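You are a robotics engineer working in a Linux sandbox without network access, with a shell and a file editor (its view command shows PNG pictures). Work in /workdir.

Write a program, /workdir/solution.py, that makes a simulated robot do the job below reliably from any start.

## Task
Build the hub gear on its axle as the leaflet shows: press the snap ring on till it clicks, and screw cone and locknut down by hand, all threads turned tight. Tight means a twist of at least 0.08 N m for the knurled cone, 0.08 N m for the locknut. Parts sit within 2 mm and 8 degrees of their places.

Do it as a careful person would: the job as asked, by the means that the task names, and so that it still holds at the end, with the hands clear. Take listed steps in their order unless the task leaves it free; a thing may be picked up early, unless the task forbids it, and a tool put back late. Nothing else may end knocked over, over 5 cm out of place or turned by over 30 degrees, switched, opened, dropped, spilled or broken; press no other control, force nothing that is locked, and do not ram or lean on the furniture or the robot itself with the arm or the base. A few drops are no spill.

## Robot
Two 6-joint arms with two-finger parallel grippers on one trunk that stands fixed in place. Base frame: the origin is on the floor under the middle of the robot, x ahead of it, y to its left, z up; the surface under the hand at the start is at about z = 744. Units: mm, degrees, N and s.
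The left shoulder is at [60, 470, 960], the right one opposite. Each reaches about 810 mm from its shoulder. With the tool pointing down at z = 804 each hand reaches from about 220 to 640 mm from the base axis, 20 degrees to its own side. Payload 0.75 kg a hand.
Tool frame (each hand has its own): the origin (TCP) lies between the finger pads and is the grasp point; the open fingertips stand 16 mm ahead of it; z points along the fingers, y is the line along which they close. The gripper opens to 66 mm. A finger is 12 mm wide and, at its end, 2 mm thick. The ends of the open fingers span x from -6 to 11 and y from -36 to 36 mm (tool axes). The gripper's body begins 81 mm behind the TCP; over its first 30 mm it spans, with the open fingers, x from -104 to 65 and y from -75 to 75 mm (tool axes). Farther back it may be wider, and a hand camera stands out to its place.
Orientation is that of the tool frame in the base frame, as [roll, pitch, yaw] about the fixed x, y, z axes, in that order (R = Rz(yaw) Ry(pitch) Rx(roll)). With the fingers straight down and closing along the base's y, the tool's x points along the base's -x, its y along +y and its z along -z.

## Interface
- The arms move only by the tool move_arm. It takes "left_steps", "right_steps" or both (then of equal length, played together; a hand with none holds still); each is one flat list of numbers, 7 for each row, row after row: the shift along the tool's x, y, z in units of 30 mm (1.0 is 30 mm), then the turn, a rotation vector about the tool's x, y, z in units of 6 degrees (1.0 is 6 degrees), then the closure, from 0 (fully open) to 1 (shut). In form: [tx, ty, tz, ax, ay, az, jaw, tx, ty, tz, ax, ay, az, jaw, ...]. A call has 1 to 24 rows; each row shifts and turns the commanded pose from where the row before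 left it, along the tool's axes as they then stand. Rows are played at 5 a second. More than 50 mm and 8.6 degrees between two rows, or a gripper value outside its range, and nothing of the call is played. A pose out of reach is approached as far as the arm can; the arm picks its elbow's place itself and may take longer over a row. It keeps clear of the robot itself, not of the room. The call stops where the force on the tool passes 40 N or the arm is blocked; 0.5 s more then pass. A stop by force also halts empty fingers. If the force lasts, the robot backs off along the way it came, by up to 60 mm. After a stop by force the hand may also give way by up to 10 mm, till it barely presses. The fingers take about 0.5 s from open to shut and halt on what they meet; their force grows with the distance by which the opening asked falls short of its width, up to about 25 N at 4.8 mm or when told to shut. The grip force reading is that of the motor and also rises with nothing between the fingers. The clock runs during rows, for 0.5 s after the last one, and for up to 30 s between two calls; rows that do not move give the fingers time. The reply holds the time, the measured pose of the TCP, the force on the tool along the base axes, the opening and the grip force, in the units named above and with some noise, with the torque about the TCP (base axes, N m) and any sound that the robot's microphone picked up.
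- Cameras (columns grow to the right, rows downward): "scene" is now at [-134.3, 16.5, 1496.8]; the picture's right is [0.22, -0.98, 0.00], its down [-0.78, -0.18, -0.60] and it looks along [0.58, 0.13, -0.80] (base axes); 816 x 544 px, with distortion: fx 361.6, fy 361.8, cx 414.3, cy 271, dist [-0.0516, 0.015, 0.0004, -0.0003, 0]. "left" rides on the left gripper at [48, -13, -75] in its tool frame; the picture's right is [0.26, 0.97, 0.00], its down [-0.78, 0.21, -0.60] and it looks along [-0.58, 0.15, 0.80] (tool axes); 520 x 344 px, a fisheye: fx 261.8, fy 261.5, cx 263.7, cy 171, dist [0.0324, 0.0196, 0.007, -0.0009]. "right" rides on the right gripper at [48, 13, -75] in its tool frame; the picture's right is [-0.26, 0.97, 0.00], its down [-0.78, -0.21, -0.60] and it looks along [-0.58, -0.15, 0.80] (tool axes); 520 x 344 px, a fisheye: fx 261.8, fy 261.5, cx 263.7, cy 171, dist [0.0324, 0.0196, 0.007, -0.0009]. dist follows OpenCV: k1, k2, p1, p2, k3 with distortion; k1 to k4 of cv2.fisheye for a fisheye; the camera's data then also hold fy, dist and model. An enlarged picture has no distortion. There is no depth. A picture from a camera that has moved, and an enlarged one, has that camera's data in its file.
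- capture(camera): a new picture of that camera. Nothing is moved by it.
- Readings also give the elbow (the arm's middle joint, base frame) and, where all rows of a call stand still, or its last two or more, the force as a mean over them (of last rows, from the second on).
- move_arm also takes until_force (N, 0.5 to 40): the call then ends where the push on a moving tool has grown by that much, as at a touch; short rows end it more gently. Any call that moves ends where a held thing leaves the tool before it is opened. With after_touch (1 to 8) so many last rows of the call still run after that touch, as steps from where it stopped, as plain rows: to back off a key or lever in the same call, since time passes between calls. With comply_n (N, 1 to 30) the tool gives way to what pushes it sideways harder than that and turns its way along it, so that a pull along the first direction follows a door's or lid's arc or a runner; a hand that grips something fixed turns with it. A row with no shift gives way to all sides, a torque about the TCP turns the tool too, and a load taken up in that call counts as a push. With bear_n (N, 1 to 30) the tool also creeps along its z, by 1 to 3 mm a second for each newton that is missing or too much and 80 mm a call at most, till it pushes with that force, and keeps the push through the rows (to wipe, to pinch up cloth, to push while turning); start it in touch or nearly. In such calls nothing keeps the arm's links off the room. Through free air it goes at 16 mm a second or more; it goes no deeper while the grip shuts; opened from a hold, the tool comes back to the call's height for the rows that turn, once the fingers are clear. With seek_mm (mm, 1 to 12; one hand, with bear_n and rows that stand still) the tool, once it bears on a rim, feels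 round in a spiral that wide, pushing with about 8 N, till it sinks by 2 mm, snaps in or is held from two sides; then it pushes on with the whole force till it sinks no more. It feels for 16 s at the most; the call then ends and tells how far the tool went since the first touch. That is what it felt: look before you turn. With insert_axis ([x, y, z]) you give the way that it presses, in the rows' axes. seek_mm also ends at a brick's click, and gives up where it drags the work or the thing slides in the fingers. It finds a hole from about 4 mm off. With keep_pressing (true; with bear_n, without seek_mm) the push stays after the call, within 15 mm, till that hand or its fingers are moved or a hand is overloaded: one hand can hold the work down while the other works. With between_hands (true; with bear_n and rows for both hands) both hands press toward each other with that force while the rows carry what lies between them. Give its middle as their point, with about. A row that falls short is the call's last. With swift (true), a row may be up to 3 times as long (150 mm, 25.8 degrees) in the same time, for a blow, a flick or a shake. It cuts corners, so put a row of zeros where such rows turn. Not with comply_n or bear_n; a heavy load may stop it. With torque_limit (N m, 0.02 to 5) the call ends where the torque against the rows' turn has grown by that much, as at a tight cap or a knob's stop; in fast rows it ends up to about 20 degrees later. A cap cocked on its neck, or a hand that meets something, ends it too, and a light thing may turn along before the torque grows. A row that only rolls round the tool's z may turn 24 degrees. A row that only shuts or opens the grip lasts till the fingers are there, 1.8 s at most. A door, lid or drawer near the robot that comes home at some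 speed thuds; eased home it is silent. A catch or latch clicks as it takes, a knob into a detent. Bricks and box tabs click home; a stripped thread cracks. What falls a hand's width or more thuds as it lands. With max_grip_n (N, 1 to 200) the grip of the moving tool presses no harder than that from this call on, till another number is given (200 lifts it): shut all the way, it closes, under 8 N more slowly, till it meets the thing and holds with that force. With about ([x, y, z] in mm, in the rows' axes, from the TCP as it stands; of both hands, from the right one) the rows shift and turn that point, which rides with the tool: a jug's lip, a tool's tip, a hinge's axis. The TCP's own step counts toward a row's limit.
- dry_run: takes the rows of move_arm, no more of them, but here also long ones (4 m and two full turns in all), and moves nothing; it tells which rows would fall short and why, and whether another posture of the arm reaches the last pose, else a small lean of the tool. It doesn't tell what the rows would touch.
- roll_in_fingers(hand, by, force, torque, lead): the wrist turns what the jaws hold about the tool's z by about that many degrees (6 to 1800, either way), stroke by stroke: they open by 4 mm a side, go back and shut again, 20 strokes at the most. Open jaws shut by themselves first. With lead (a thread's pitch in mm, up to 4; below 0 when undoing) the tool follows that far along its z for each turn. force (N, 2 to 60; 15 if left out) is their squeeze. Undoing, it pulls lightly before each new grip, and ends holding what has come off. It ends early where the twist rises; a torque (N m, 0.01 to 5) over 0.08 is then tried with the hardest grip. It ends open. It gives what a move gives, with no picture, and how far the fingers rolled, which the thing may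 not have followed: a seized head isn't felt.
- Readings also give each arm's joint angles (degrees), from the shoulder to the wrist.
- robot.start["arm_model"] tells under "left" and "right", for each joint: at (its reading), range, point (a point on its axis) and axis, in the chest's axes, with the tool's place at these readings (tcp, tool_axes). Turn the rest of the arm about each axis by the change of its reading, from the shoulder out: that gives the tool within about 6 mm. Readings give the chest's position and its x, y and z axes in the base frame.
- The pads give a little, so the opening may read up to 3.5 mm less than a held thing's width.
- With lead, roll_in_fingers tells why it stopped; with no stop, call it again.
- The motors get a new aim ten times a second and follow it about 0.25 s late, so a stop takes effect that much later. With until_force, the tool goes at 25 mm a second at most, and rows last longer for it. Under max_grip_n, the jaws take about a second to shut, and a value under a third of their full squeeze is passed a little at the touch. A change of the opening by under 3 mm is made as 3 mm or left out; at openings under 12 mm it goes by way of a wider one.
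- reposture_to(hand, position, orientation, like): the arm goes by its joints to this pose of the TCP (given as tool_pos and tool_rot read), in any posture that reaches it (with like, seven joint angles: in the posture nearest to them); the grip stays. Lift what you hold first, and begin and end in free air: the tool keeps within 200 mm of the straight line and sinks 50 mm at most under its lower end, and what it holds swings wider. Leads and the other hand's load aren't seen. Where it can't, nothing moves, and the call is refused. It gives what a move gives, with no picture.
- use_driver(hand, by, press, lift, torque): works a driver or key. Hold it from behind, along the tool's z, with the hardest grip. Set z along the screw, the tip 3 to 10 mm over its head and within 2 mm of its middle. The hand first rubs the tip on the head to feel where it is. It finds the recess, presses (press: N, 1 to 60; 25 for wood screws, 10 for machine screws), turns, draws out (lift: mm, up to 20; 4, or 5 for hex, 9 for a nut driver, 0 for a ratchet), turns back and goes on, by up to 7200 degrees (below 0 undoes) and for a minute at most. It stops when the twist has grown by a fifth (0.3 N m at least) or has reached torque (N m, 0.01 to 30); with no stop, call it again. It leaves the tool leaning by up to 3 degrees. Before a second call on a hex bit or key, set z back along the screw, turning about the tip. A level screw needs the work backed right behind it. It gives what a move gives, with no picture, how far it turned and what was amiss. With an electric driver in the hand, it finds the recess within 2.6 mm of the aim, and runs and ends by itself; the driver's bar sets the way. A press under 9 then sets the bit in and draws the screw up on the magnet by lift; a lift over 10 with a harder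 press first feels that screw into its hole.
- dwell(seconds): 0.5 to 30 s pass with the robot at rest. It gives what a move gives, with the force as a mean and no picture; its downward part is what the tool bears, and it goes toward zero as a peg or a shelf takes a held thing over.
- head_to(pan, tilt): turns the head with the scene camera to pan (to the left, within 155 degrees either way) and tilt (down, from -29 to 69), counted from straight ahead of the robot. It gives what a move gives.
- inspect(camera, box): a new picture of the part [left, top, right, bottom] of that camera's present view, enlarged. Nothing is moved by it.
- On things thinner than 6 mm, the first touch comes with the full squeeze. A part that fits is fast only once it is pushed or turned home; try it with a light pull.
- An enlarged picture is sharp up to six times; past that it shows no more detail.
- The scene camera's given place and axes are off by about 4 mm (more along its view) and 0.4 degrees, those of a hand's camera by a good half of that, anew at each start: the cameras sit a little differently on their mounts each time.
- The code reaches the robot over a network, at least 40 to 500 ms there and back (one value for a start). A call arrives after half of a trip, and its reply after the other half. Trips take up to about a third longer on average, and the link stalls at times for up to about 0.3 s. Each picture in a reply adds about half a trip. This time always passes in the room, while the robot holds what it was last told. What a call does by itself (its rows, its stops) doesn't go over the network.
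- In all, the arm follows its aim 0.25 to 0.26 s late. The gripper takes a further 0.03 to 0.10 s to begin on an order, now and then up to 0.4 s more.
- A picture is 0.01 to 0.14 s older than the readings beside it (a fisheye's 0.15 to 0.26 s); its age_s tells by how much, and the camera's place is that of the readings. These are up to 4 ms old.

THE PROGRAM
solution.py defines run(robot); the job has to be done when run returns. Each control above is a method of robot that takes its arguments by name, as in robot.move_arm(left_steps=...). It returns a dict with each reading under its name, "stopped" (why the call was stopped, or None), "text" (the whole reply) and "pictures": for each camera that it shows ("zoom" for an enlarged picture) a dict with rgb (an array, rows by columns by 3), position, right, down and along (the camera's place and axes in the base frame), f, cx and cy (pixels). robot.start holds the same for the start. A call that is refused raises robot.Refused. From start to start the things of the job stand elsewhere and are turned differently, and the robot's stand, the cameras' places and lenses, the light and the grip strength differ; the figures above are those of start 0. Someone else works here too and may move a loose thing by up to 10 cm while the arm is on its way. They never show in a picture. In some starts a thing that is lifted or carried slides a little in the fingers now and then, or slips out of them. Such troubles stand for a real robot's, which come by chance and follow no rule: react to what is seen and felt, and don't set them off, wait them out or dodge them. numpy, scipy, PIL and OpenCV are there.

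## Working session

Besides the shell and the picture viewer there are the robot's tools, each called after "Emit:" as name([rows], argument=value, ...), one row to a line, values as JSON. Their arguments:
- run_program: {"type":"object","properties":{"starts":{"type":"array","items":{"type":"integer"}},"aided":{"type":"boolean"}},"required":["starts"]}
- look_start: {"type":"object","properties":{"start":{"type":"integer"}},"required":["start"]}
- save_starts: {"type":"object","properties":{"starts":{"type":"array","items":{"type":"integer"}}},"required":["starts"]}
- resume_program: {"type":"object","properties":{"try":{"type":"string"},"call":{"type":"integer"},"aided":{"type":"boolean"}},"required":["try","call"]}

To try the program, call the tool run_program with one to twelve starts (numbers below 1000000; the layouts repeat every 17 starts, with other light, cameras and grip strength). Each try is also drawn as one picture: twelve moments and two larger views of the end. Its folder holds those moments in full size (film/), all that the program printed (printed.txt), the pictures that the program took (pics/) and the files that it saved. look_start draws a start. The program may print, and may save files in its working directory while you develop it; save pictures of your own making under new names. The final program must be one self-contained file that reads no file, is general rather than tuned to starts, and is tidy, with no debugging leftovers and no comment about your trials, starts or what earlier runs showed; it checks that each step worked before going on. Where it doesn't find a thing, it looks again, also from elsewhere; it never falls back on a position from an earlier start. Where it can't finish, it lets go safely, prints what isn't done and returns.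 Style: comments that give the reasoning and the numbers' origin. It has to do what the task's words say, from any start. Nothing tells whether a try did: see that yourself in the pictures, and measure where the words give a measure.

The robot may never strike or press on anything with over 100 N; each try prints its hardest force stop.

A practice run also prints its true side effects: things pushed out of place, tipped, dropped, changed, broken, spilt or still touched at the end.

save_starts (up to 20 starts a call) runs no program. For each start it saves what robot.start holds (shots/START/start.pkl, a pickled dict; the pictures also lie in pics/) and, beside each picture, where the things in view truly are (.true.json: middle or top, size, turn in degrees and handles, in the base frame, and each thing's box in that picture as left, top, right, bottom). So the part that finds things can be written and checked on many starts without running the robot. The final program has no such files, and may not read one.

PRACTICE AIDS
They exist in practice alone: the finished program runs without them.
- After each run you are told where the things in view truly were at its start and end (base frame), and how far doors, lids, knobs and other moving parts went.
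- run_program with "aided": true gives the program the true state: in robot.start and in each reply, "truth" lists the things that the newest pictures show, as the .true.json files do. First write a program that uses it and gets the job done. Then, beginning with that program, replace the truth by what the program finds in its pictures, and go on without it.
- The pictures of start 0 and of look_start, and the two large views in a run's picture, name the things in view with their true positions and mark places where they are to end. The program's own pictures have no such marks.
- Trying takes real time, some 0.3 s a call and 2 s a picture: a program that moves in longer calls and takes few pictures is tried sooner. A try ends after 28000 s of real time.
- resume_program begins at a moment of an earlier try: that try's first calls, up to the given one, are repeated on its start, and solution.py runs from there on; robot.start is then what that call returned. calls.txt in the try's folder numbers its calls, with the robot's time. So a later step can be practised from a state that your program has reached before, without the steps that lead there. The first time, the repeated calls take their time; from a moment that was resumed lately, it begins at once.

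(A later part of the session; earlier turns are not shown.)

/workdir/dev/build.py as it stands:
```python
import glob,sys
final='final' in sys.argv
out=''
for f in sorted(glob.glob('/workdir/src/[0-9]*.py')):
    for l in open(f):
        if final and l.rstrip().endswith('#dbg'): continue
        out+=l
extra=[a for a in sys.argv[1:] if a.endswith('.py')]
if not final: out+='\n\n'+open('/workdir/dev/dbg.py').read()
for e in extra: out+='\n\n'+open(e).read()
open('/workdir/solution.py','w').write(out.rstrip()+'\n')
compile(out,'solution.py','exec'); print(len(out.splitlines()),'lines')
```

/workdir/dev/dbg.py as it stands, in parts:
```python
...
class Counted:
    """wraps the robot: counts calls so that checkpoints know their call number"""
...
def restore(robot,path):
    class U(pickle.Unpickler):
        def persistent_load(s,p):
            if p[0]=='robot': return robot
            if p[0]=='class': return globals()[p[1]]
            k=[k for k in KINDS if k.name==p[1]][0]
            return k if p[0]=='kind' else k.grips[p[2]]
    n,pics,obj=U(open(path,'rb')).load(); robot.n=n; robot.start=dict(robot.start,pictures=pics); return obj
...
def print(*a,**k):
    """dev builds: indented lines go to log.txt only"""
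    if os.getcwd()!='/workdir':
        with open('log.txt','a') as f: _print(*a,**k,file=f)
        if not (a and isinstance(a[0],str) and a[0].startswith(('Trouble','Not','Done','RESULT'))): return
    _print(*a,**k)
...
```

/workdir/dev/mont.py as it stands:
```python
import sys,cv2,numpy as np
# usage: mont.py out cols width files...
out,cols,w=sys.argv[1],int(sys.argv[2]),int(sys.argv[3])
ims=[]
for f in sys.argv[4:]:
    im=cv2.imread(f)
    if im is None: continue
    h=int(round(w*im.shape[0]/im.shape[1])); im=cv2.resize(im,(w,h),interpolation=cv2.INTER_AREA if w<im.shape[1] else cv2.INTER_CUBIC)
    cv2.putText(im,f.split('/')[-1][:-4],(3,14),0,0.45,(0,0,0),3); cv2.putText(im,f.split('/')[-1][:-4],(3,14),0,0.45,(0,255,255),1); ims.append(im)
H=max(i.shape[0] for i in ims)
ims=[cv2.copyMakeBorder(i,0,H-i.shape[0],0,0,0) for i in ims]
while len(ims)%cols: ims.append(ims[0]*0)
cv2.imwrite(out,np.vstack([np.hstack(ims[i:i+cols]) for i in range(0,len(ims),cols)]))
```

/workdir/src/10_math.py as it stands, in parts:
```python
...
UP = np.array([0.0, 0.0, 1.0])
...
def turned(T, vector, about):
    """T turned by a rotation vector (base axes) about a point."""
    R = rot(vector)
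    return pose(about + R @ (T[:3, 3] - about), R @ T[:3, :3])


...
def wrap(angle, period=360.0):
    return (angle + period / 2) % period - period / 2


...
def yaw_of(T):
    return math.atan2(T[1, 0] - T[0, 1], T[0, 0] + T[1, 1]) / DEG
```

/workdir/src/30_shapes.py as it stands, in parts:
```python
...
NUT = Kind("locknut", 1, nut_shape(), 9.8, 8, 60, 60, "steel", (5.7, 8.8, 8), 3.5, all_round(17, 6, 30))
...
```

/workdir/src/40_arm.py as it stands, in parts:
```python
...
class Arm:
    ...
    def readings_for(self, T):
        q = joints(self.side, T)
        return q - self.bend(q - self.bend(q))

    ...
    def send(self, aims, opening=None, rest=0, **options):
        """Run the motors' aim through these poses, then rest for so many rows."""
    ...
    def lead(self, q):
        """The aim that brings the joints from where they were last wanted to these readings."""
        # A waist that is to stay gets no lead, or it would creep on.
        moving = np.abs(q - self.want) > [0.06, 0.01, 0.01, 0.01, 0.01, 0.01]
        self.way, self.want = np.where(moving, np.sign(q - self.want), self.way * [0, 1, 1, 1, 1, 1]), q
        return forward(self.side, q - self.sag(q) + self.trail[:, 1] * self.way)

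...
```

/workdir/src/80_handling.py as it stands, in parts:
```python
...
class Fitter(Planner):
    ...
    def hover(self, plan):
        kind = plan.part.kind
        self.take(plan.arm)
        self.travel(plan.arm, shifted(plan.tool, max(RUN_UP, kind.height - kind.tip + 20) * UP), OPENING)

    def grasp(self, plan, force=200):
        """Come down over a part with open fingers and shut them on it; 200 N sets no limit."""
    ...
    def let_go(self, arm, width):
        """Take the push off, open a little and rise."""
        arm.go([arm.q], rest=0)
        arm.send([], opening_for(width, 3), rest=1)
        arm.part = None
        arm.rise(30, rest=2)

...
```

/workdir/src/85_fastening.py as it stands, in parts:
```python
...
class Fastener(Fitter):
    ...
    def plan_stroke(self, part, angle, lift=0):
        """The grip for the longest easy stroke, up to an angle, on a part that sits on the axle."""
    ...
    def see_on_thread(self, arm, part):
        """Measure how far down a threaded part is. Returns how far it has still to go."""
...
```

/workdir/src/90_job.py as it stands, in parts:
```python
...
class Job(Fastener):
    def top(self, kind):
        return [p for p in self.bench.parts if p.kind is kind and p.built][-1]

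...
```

```bash
cd /workdir; grep -v "approach\|redo" runs/043_start26/log.txt | cut -c1-170 | head -80;  python3 dev/mont.py /tmp/m.png 6 260 runs/043_start26/dbg/*
```

```text
  choose locknut direct 2.9 pick 1.0 seat 1.8
    loose locknut score 0.78 lean 0 [ 1.16 -0.03 -0.09] [ 367.53 -233.27  745.1 ]
  pick locknut right cost 2.9 b 30 tilt -4 turn 240 lift 0.0
    shut: short 0.8 width 16.3 of 17 [ 0.34  0.14 -0.02 -0.05 -0.15  0.15]
    held locknut score 0.76 w 16.3 [-0.1  -0.32  0.09  0.26 -0.14  0.02]
    held locknut score 0.75 w 16.3 [ 0.08  0.08 -0.21 -0.35  0.36  0.19]
    stand share 0.68 n 87 [-0.11 -0.18  0.02 -0.   -0.03 -0.06]
    sink 3:0.0 -1:2.0 [-0.63  0.57]
    attempt 0: above 0.8 lift 0.0 mouth 3
    check locknut score 0.80 [-0.92  0.41  2.8  -0.55 -1.33  0.23]
== checkpoint 20 call 1120
  stroke locknut right by -300 tilt -4 cost 2.1
    check locknut score 0.81 [-0.75  0.34  4.1  -0.55 -1.45 -0.41]
    shut: short -0.4 width 16.6 of 17 [ 0.66 -0.25 -0.57  0.04  0.02  0.13]
    twists 0.06 0.07 0.09 0.05 0.09 0.07 0.08 0.06 0.07 0.05 0.06 0.05 0.07 0.11 0.09 0.04 -0.0 0.03 0.04 0.03 w 16.6  [-0.61  0.29 -0.88]
    left 7.1 turns 0.8 tight False
  stroke locknut right by -300 tilt -4 cost 2.0
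    check locknut score 0.92 [-0.87 -0.11  1.8   0.39 -0.8  -0.08]
    shut: short 0.3 width 16.6 of 17 [-0.3  -1.03 -1.42  0.06  0.3   0.21]
    twists 0.06 0.04 0.08 0.06 0.07 0.06 0.06 0.02 0.03 0.01 0.05 0.02 0.02 0.09 0.03 0.02 0.08 0.06 0.06 0.05 w 16.6  [-0.49  0.31  0.27]
    left 5.9 turns 1.7 tight False
  stroke locknut right by -240 tilt 2 cost 2.3
    check locknut score 0.90 [-1.06  0.53  2.61 -0.32 -0.3   0.12]
    shut: short 5.4 width 26.3 of 17 [ 4.29 -7.1   5.42  0.2  -0.12 -2.26]
Trouble: the fingers did not get hold of the locknut. Looking at the bench again.
   missing []
  stroke locknut right by -240 tilt 2 cost 2.4
    check locknut score 0.89 [ -0.75   0.58   3.36  -0.33  -0.73 -11.47]
    shut: short 2.7 width 26.6 of 17 [ 1.23  1.24  2.73 -0.09  0.26  0.14]
Trouble: the fingers did not get hold of the locknut. Looking at the bench again.
   missing []
  stroke locknut right by -240 tilt 2 cost 2.2
    check locknut score 0.88 [-0.83  0.66  2.64 -0.14 -0.4  -0.47]
    shut: short 0.7 width 16.6 of 17 [ 1.19 -0.94 -0.   -0.29  0.52 -0.19]
    twists 0.07 0.05 0.04 0.04 0.06 0.04 0.06 0.05 0.03 0.09 0.06 0.05 0.05 0.01 0.04 0.1 w 16.6  [-0.45  0.72 -0.97]
    left 5.5 turns 0.7 tight False
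  stroke locknut right by -240 tilt 2 cost 2.3
    check locknut score 0.91 [-0.81  0.5   2.74 -0.47 -0.63  0.39]
    shut: short -0.1 width 16.6 of 17 [ 0.33 -0.44 -1.17  0.1  -0.21  0.1 ]
    twists 0.06 0.05 0.02 0.08 0.05 0.06 0.06 0.03 0.04 0.06 0.07 0.03 0.08 0.08 0.09 0.03 w 16.6  [ 0.36 -0.1  -0.76]
    left 5.3 turns 1.3 tight False
  stroke locknut right by -240 tilt 2 cost 2.2
    check locknut score 0.91 [-0.91  0.47  2.26 -0.54 -0.41 -0.08]
    shut: short 0.4 width 16.6 of 17 [ 0.96 -0.49 -1.02  0.06 -0.07  0.01]
    twists 0.08 0.1 0.01 0.08 0.04 0.06 0.08 0.05 0.08 0.08 0.01 0.03 0.05 0.08 0.07 0.05 w 16.6  [-0.31  0.12 -0.85]
    left 4.5 turns 2.0 tight False
  stroke locknut right by -240 tilt 2 cost 2.3
    check locknut score 0.92 [-0.98  0.68  2.26 -0.15 -0.32  0.4 ]
    shut: short -0.3 width 16.6 of 17 [-0.36 -0.28 -1.67 -0.    0.18  0.24]
    twists 0.07 0.05 0.07 0.02 0.05 0.07 0.05 -0.01 0.04 0.05 0.08 0.03 0.07 0.07 0.05 0.06 w 16.6  [ 1.27 -1.49 -0.91]
    left 3.8 turns 2.7 tight False
  stroke locknut right by -240 tilt 2 cost 2.4
    check locknut score 0.92 [-0.82  0.59  2.62 -0.56 -0.68  0.54]
    shut: short 0.1 width 16.6 of 17 [-0.34 -0.2  -0.52  0.2  -0.3   0.12]
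    twists 0.06 0.05 0.09 0.06 0.02 0.07 0.05 0.05 0.08 0.04 0.03 0.03 0.03 0.05 0.07 0.08 w 16.6  [ 1.17 -1.02 -0.84]
    left 3.4 turns 3.3 tight False
  stroke locknut right by -240 tilt 2 cost 2.3
    check locknut score 0.92 [-1.01  0.69  1.97 -0.63 -0.56 -0.14]
    shut: short -0.6 width 16.6 of 17 [-0.52 -0.17 -2.85  0.04  0.02  0.29]
    twists 0.07 0.02 0.09 0.04 0.07 0.04 0.03 0.07 0.08 0.02 0.05 0.03 0.02 0.07 0.1 0.05 w 16.6  [ 1.57 -1.91 -0.8 ]
    left 2.4 turns 4.0 tight False
  stroke locknut right by -240 tilt 2 cost 2.4
    check locknut score 0.91 [-0.75  0.58  2.48 -0.33 -0.52  0.65]
    shut: short 0.2 width 16.6 of 17 [-1.06  0.08 -1.73  0.1   0.09 -0.03]
    twists 0.04 0.07 0.03 0.01 0.09 0.09 0.03 0.03 0.05 0.02 0.06 0.11 0.03 0.07 0.06 0.06 w 16.6  [ 1.83 -2.25 -0.7 ]
    left 1.9 turns 4.7 tight False
  stroke locknut right by -240 tilt 2 cost 2.2
    check locknut score 0.88 [-0.74  0.42  2.29 -0.54 -0.6   0.26]
    shut: short 0.1 width 16.6 of 17 [ 0.44 -0.25 -0.57  0.1  -0.15 -0.16]
    twists 0.08 0.07 0.08 0.09 0.04 0.05 0.04 0.08 0.12 0.15 0.19 w 17.4  [ 0.73 -0.55 -0.46]
    left 1.3 turns 5.3 tight True
    check locknut score 0.86 [ 0.05 -0.07  1.79  0.39  0.44  8.44]
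== checkpoint flocknut call 1473
```

View /tmp/m.png

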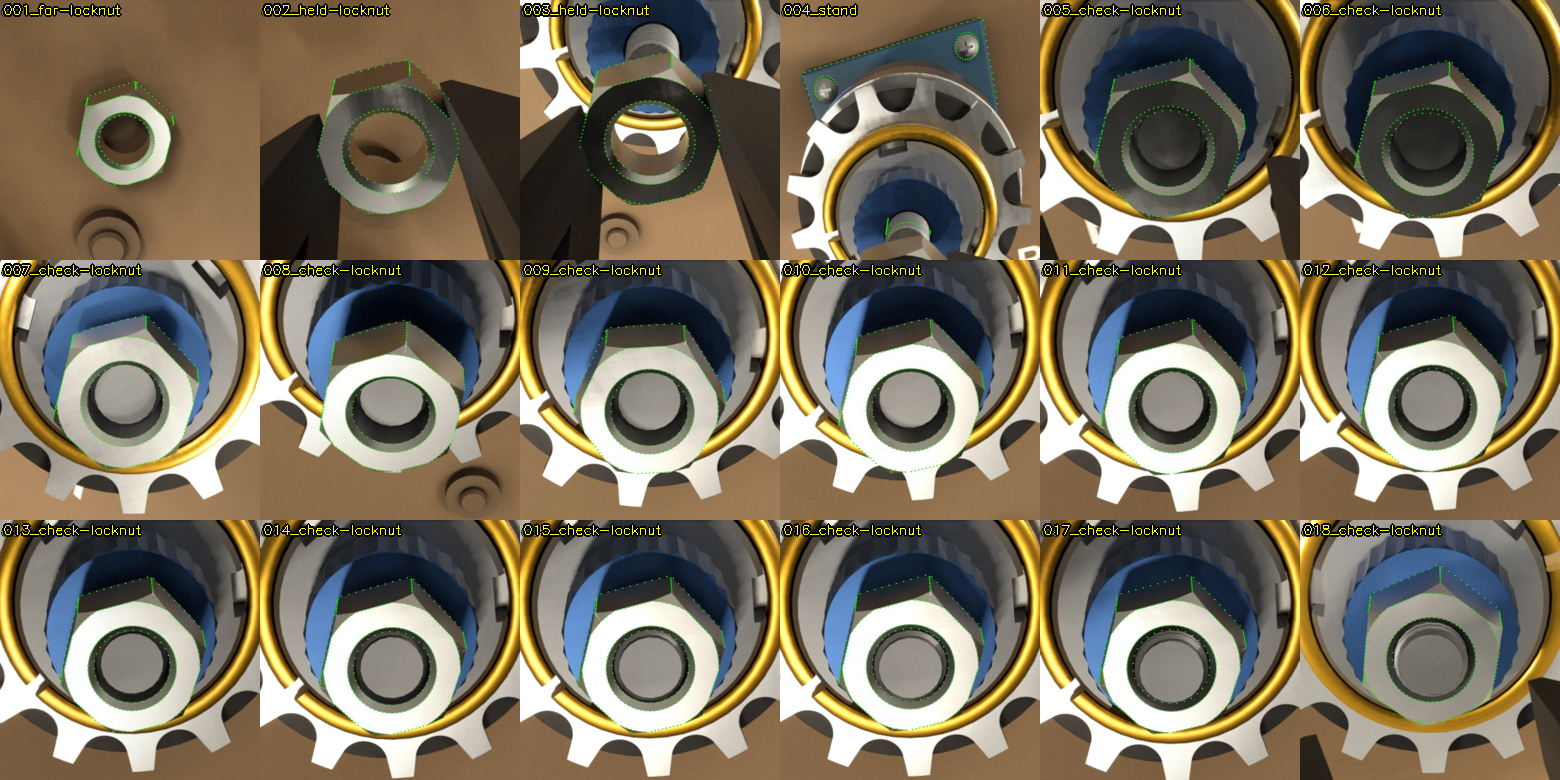

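```bash
cd /workdir; sed -n 20,45p runs/043_start26/log.txt | cut -c1-170 | grep -v twists
cat > dev/x45.py <<'E'
def run(robot):
    robot=Counted(robot); job=restore(robot,'/workdir/runs/043_start26/ck/flocknut.pkl')
    try:
        part=job.top(NUT)
        plan=job.plan_stroke(part,60); arm=plan.arm
        job.hover(plan); job.see_on_thread(arm,part); job.grasp(plan)
        start,axis=arm.tool,part.T[:3,3]; y0=yaw_of(start)
        out=[]
        for a in list(range(2,41,2))+list(range(38,-100,-3)):
            arm.send([arm.lead(arm.readings_for(turned(start,a*UP,axis)))])
            out.append(f'{a}:{wrap(yaw_of(arm.tool)-y0):.0f}:{arm.twist:.2f}:{arm.width}')
            if arm.heard: break
        print(*out,arm.heard)
        job.let_go(arm,20); job.see_on_thread(arm,part)
    except Trouble as t: print('Trouble',t)
E
python3 dev/build.py dev/x45.py
```

```text
  stroke locknut right by -300 tilt -4 cost 2.0
    check locknut score 0.92 [-0.87 -0.11  1.8   0.39 -0.8  -0.08]
    approach [-0.3 -0.4 -0.2] [0.4 0.5 1.7] [-0.1  0.9  0.1] [-0.2 -0.9  0.3] elbow 65 [-0.06  0.14  1.  ]
    shut: short 0.3 width 16.6 of 17 [-0.3  -1.03 -1.42  0.06  0.3   0.21]
    left 5.9 turns 1.7 tight False
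  stroke locknut right by -240 tilt 2 cost 2.3
    check locknut score 0.90 [-1.06  0.53  2.61 -0.32 -0.3   0.12]
    redo [ -2.9 -16.7  -4.4] [ -3.5 -15.6  -0.7] [-2.1 -9.8  1.2]
    redo [ -0.2 -16.8  -2.1] [ -1.1 -15.7   0.2] [-1.6 -9.8 -0. ]
    approach [  0.1 -16.6  -1.2] [ -1.3 -16.   -0.4] [-2.  -9.7 -0.3] [-1.  -8.3  5.4] elbow 57 [-0.08  0.14  1.  ]
    shut: short 5.4 width 26.3 of 17 [ 4.29 -7.1   5.42  0.2  -0.12 -2.26]
Trouble: the fingers did not get hold of the locknut. Looking at the bench again.
   missing []
  stroke locknut right by -240 tilt 2 cost 2.4
    check locknut score 0.89 [ -0.75   0.58   3.36  -0.33  -0.73 -11.47]
    approach [-1.4  2.  -0.8] [-2.7 -0.4 -2. ] [-0.8  0.2 -0.2] [1.7 0.2 2.7] elbow 56 [-0.08  0.14  1.  ]
    shut: short 2.7 width 26.6 of 17 [ 1.23  1.24  2.73 -0.09  0.26  0.14]
Trouble: the fingers did not get hold of the locknut. Looking at the bench again.
   missing []
  stroke locknut right by -240 tilt 2 cost 2.2
    check locknut score 0.88 [-0.83  0.66  2.64 -0.14 -0.4  -0.47]
    approach [-0.7  1.3 -0.8] [-1.1 -0.1 -1.8] [-0.7  0.6  0.4] [ 1.6 -0.4  0.7] elbow 56 [-0.08  0.14  1.  ]
    shut: short 0.7 width 16.6 of 17 [ 1.19 -0.94 -0.   -0.29  0.52 -0.19]
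    left 5.5 turns 0.7 tight False
2065 lines
```

Emit:
resume_program(try="043_start26", call=1473)

```text
start 26: the program ran to its end; ended at 2062 s after 80 calls; force stops 0; side effects: none; picture: runs/044_start26/film.png
truly, at the start (base frame, mm): ball cage middle [385.0, 38.0, 753.0], turned -90.0 degrees; ball cage middle [385.0, -25.0, 753.0], turned -90.0 degrees; planet carrier middle [460.0, -12.0, 753.0], turned -90.0 degrees; planet pin middle [413.0, -161.0, 754.0], turned 153.0 degrees; planet gear middle [333.0, -64.0, 749.0], turned -104.0 degrees; planet pin middle [438.0, -180.0, 754.0], turned -46.0 degrees; planet gear middle [333.0, -152.0, 751.0], turned -98.0 degrees; planet pin middle [446.0, 41.0, 754.0], turned 59.0 degrees; planet gear middle [322.0, -198.0, 753.0], turned -90.0 degrees; gear ring middle [545.0, -27.0, 755.0], turned 96.0 degrees; pawl middle [332.0, -282.0, 750.0], turned -100.0 degrees; pawl middle [524.0, -210.0, 750.0], turned 126.0 degrees; bronze clutch middle [385.0, -88.0, 754.0], turned -90.0 degrees; ball ring middle [580.0, -109.0, 753.0], turned -1.0 degrees; sprocket driver middle [447.0, -250.0, 756.0], turned -93.0 degrees; dust ring middle [542.0, -295.0, 753.0], turned -90.0 degrees
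truly, at the end (base frame, mm): planet carrier middle [482.0, -130.0, 784.0], turned -106.0 degrees; gear ring middle [482.0, -130.0, 800.0], turned 89.0 degrees; ball ring middle [482.0, -130.0, 815.0], turned 5.0 degrees; sprocket driver middle [482.0, -130.0, 831.0], turned 148.0 degrees; dust ring middle [482.0, -130.0, 833.0], turned 11.0 degrees; three-lug sprocket middle [482.0, -130.0, 836.0], turned -92.0 degrees; snap ring middle [482.0, -130.0, 840.0], turned 178.0 degrees; knurled cone middle [482.0, -130.0, 847.0], turned -135.0 degrees; locknut middle [482.0, -130.0, 856.0], turned 30.0 degrees; leaflet middle [767.0, -150.0, 873.0], turned -93.0 degrees; fifteen-tooth cog middle [408.0, -402.0, 761.0], turned -90.0 degrees; twenty-one-tooth cog middle [520.0, -414.0, 761.0], turned -90.0 degrees; cassette spacer middle [324.0, -393.0, 755.0], turned -90.0 degrees; cassette spacer middle [324.0, -462.0, 755.0], turned -90.0 degrees; fourteen-tooth cog middle [412.0, -497.0, 761.0], turned -90.0 degrees; nineteen-tooth cog middle [585.0, -510.0, 761.0], turned -90.0 degrees
```

```bash
cd /workdir; cat runs/044_start26/log.txt
```

```text
  stroke locknut right by 60 tilt 2 cost 1.8
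    check locknut score 0.88 [-0.22  0.28  1.85 -0.37  0.36 -0.17]
    approach [0.7 0.6 0.8] [0.4 0.3 1.5] [0.3 0.4 0.3] [-0.1 -0.1  0.5] elbow 60 [-0.06  0.14  1.  ]
    shut: short 0.5 width 16.3 of 17 [-0.13 -0.14  0.16  0.08  0.04 -0.23]
2:5:-0.20:16.3 4:11:-0.20:16.3 6:11:-0.18:16.3 8:11:-0.19:16.3 10:16:-0.19:16.3 12:15:-0.15:16.3 14:15:-0.17:16.3 16:14:-0.16:16.3 18:13:-0.15:16.3 20:12:-0.12:16.3 22:23:-0.03:16.3 24:22:-0.11:16.3 26:20:-0.05:16.3 28:25:-0.08:16.3 30:34:-0.03:16.3 32:33:-0.05:16.3 34:39:-0.08:16.3 36:37:-0.02:16.3 38:35:-0.06:16.3 40:33:-0.03:16.3 38:35:0.07:16.3 35:37:0.05:16.3 32:21:0.07:16.3 29:23:0.05:16.3 26:19:0.08:16.3 23:21:0.09:16.3 20:16:0.12:16.3 17:18:0.14:16.3 14:18:0.15:16.3 11:13:0.14:16.3 8:14:0.19:16.3 5:15:0.21:16.3 2:15:0.20:16.3 -1:-1:0.30:16.3 -4:-7:0.42:16.3 -7:-7:0.44:16.6 -10:-13:0.40:17.0 -13:-14:0.36:17.4 -16:-15:0.37:17.8 -19:-17:0.32:18.1 -22:-18:0.29:18.1 -25:-20:0.24:18.5 -28:-28:0.17:18.5 -31:-30:0.14:18.5 -34:-37:0.12:18.1 -37:-35:0.09:18.1 -40:-32:0.07:18.1 -43:-41:0.02:17.8 -46:-41:-0.01:17.8 -49:-44:-0.06:17.4 -52:-51:-0.12:16.6 -55:-49:-0.13:16.3 -58:-58:0.03:16.3 -61:-70:0.27:16.3 -64:-69:0.44:16.3 -67:-70:0.41:16.6 -70:-72:0.41:17.0 -73:-73:0.37:17.4 -76:-75:0.36:17.8 -79:-81:0.34:18.1 -82:-82:0.26:18.1 -85:-88:0.29:18.5 -88:-91:0.22:18.5 -91:-89:0.20:18.5 -94:-95:0.17:18.5 -97:-98:0.13:18.1 
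    check locknut score 0.87 [-0.27 -0.46  1.88  0.35 -0.02  0.09]
```

```bash
cd /workdir
grep -n "STOPPED" -B12 -A3 runs/035_start27/log.txt | cut -c1-200 | grep -v "^[0-9]*-left\|^[0-9]*-right"; echo; grep -n "NOT SEATED pawl" -B16 runs/035_start29/log.txt | cut -c1-170;  grep -n "NOT SEATED gear" -B3 runs/035_start29/log.txt | cut -c1-170; grep -n "did not get" -B5 runs/035_start26/log.txt | cut -c1-170; grep -n "not where" -B3 runs/035_start29/log.txt | cut -c1-170; grep -n "held three" runs/035_start29/log.txt
```

```text
212-    redo [ 1.6 -4.2  6.8] [ 1.2 -4.6  3. ] [ 0.1 -1.8  0.8]
213-    approach [ 2.1 -3.6  4.9] [ 0.2 -3.8  2. ] [-0.5 -2.4  0.4] [ 0.  -1.8  0.8] elbow 130 [0.22 0.14 1.  ]
214-    sink 71:0.0 66:-1.9 62:-1.9 57:-1.2 53:-1.8 48:-1.6 44:-0.4 39:-2.2 35:-2.0 30:-1.8 26:-1.6 21:-1.8 17:-0.7 12:-1.1 8:3.3 4:6.5 3:7.4 [-0.3   1.31]
215-    attempt 10: above 10.0 lift 0.0 mouth 71
216-    held gear ring score 0.69 w 56.9 [-0.18 -0.17  0.32  0.06  0.12 -0.07]
217-    redo [ 0.6 -4.9  1.9] [ 1.  -4.3  0.8] [-0.5 -1.1  1.1]
218-    redo [ 1.8 -3.8  0.3] [ 0.4 -4.6  0.7] [-0.1 -2.3  0.2]
219-    approach [-1.5 -2.2 -1.3] [-0.5 -1.7 -1.5] [ 0.5 -1.1  0.6] [-0.2 -0.2  1.7] elbow 131 [0.22 0.14 1.  ]
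220-    sink 72:0.0 67:-1.2 63:-1.5 58:-0.8 54:3.5 50:0.7 45:1.0 41:0.5 36:0.4 32:0.9 27:2.9 23:1.2 18:1.7 14:1.0 9:1.6 5:3.8 1:6.0 -0:7.3 [-0.84 -0.  ]
221-    attempt 11: above 6.8 lift 0.0 mouth 71
222-Trouble: the gear ring does not go into its place. Looking at the bench again.
223-    held gear ring score 0.67 w 56.9 [-0.16 -0.05 -0.55 -0.53  2.71  0.23]
224:STOPPED stopped in row 1 (right hand): the force on the tool passed its limit at 51 N (the readings are from after the stop); the commanded pose is now the measured one time_s: 1146.0

174-    sink 4:0.0 -0:0.6 -2:1.1 [ 0.31 -0.71]
175-    attempt 1: above -0.9 lift 0.0 mouth 5
176-    check pawl score 0.83 [-0.76 -0.2   0.51  0.22 -0.79  1.29]
177-== checkpoint 10 call 456
178-  choose pawl direct 3.9 pick 0.8 seat 2.0
179-    loose pawl score 0.82 lean 2 [ 1.12 -0.03 -0.08] [ 418.15 -150.79  746.4 ]
180-  pick pawl right cost 3.9 b 90 tilt 8 turn 0 lift 0.0
181-    approach [ 0.3 -0.2  0.8] [0.6 0.1 1.8] [-0.4  0.6 -0.4] [-0.1 -1.1 -0. ] elbow 95 [0.22 0.14 1.  ]
182-    shut: short -0.0 width 13.6 of 14.85 [ 0.53 -1.49 -0.51 -0.12 -0.45  0.28]
183-    held pawl score 0.63 w 13.6 [-0.83 -0.44  0.75  0.55 -0.39  1.81]
184-    held pawl score 0.72 w 13.6 [-1.92 -0.59  5.01  1.4   5.84  1.16]
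185-    built gear ring score 0.72 [   0.6    -1.62   -0.62   -0.09    0.1  -179.36]
186-    approach [1.1 0.6 1. ] [0.7 1.1 0.6] [ 0.4 -0.3  0.5] [-0.4 -1.  -0. ] elbow 75 [0.02 0.14 1.  ]
187-    sink 4:0.0 -1:0.9 -2:2.4 [ 1.16 -1.1 ]
188-    attempt 0: above 0.4 lift 0.0 mouth 5
189-    check pawl score 0.25 [-0.1  -0.63  0.19  3.15 -0.6   3.39]
190:NOT SEATED pawl
154-    sink 71:0.0 67:0.5 63:-0.2 58:-0.7 54:-0.7 49:-1.2 45:-0.0 40:-0.3 36:0.4 31:0.7 28:0.5 24:0.2 19:0.8 16:-0.1 11:-0.5 7:1.5 4:1.4 1:1.6 -2:1.9 [ 1.58 -1.15]
155-    attempt 0: above -0.1 lift 0.0 mouth 71
156-    check gear ring score 0.80 [ 1.36 -1.52 -0.43 -0.04  0.15 -0.06]
157:NOT SEATED gear ring
138-  pick gear ring right cost 4.4 b 324 tilt 26 turn 180 lift 0.0
139-    redo [  4.7 -33.1   9.3] [  4.9 -32.9   4.3] [  6.5 -30.4   4.8]
140-    redo [  3.4 -33.7   7.8] [  4.5 -33.    6. ] [  6.  -29.7   4.6]
141-    approach [  4.2 -32.5   7.9] [  5.5 -32.7   6.4] [  7.1 -28.6   4.8] [ 11.2 -26.8  10.6] elbow 48 [0.12 0.07 1.  ]
142-    shut: short 10.6 width 65.9 of 58 [ 24.49 -13.02  10.42   1.69  -0.6  -17.33]
143:Trouble: the fingers did not get hold of the gear ring. Looking at the bench again.
205-== checkpoint 12 call 528
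206-  choose ball ring direct 4.1 pick 2.4 seat 1.2
207-    loose ball ring score 0.03 lean 2 [ 2.07 -6.1   0.09] [ 572.11 -107.83  746.53]
208:Trouble: the ball ring is not where it was. Looking at the bench again.
304:    held three-lug sprocket score 0.88 w 55.6 [-0.78 -0.23  5.34  0.69  0.21  2.05]
305:    held three-lug sprocket score 0.85 w 55.6 [-0.06 -0.02  0.13  0.03 -0.1  -0.01]
```

```bash
cd /workdir; ls runs/035_start27/film | tail -3; d=runs/035_start29/dbg; ls $d | grep -n "pawl\|three" | tr '\n' ' '; grep -n "STOPPED" -A12 runs/035_start27/log.txt | tail -3; tail -4 runs/035_start27/calls.txt
```

```text
09_871s.png
10_1016s.png
11_1146s.png
68:068_far-pawl.jpg 69:069_held-pawl.jpg 70:070_held-pawl.jpg 72:072_held-pawl.jpg 74:074_check-pawl.jpg 75:075_far-pawl.jpg 76:076_held-pawl.jpg 77:077_held-pawl.jpg 79:079_check-pawl.jpg 116:116_far-three-lug-sprocket.jpg 117:117_held-three-lug-sprocket.jpg 118:118_held-three-lug-sprocket.jpg 120:120_check-three-lug-sprocket.jpg 231-left_joint angles: [10.4, -22.1, 0.0, 121.0, -2.6, 83.0, 8.3]
232-left_elbow: [2.9, 480.1, 1259.9]
233-
732 1141.3 s inspect
733 1143.2 s move_arm
734 1144.6 s move_arm
735 1146.0 s move_arm
```

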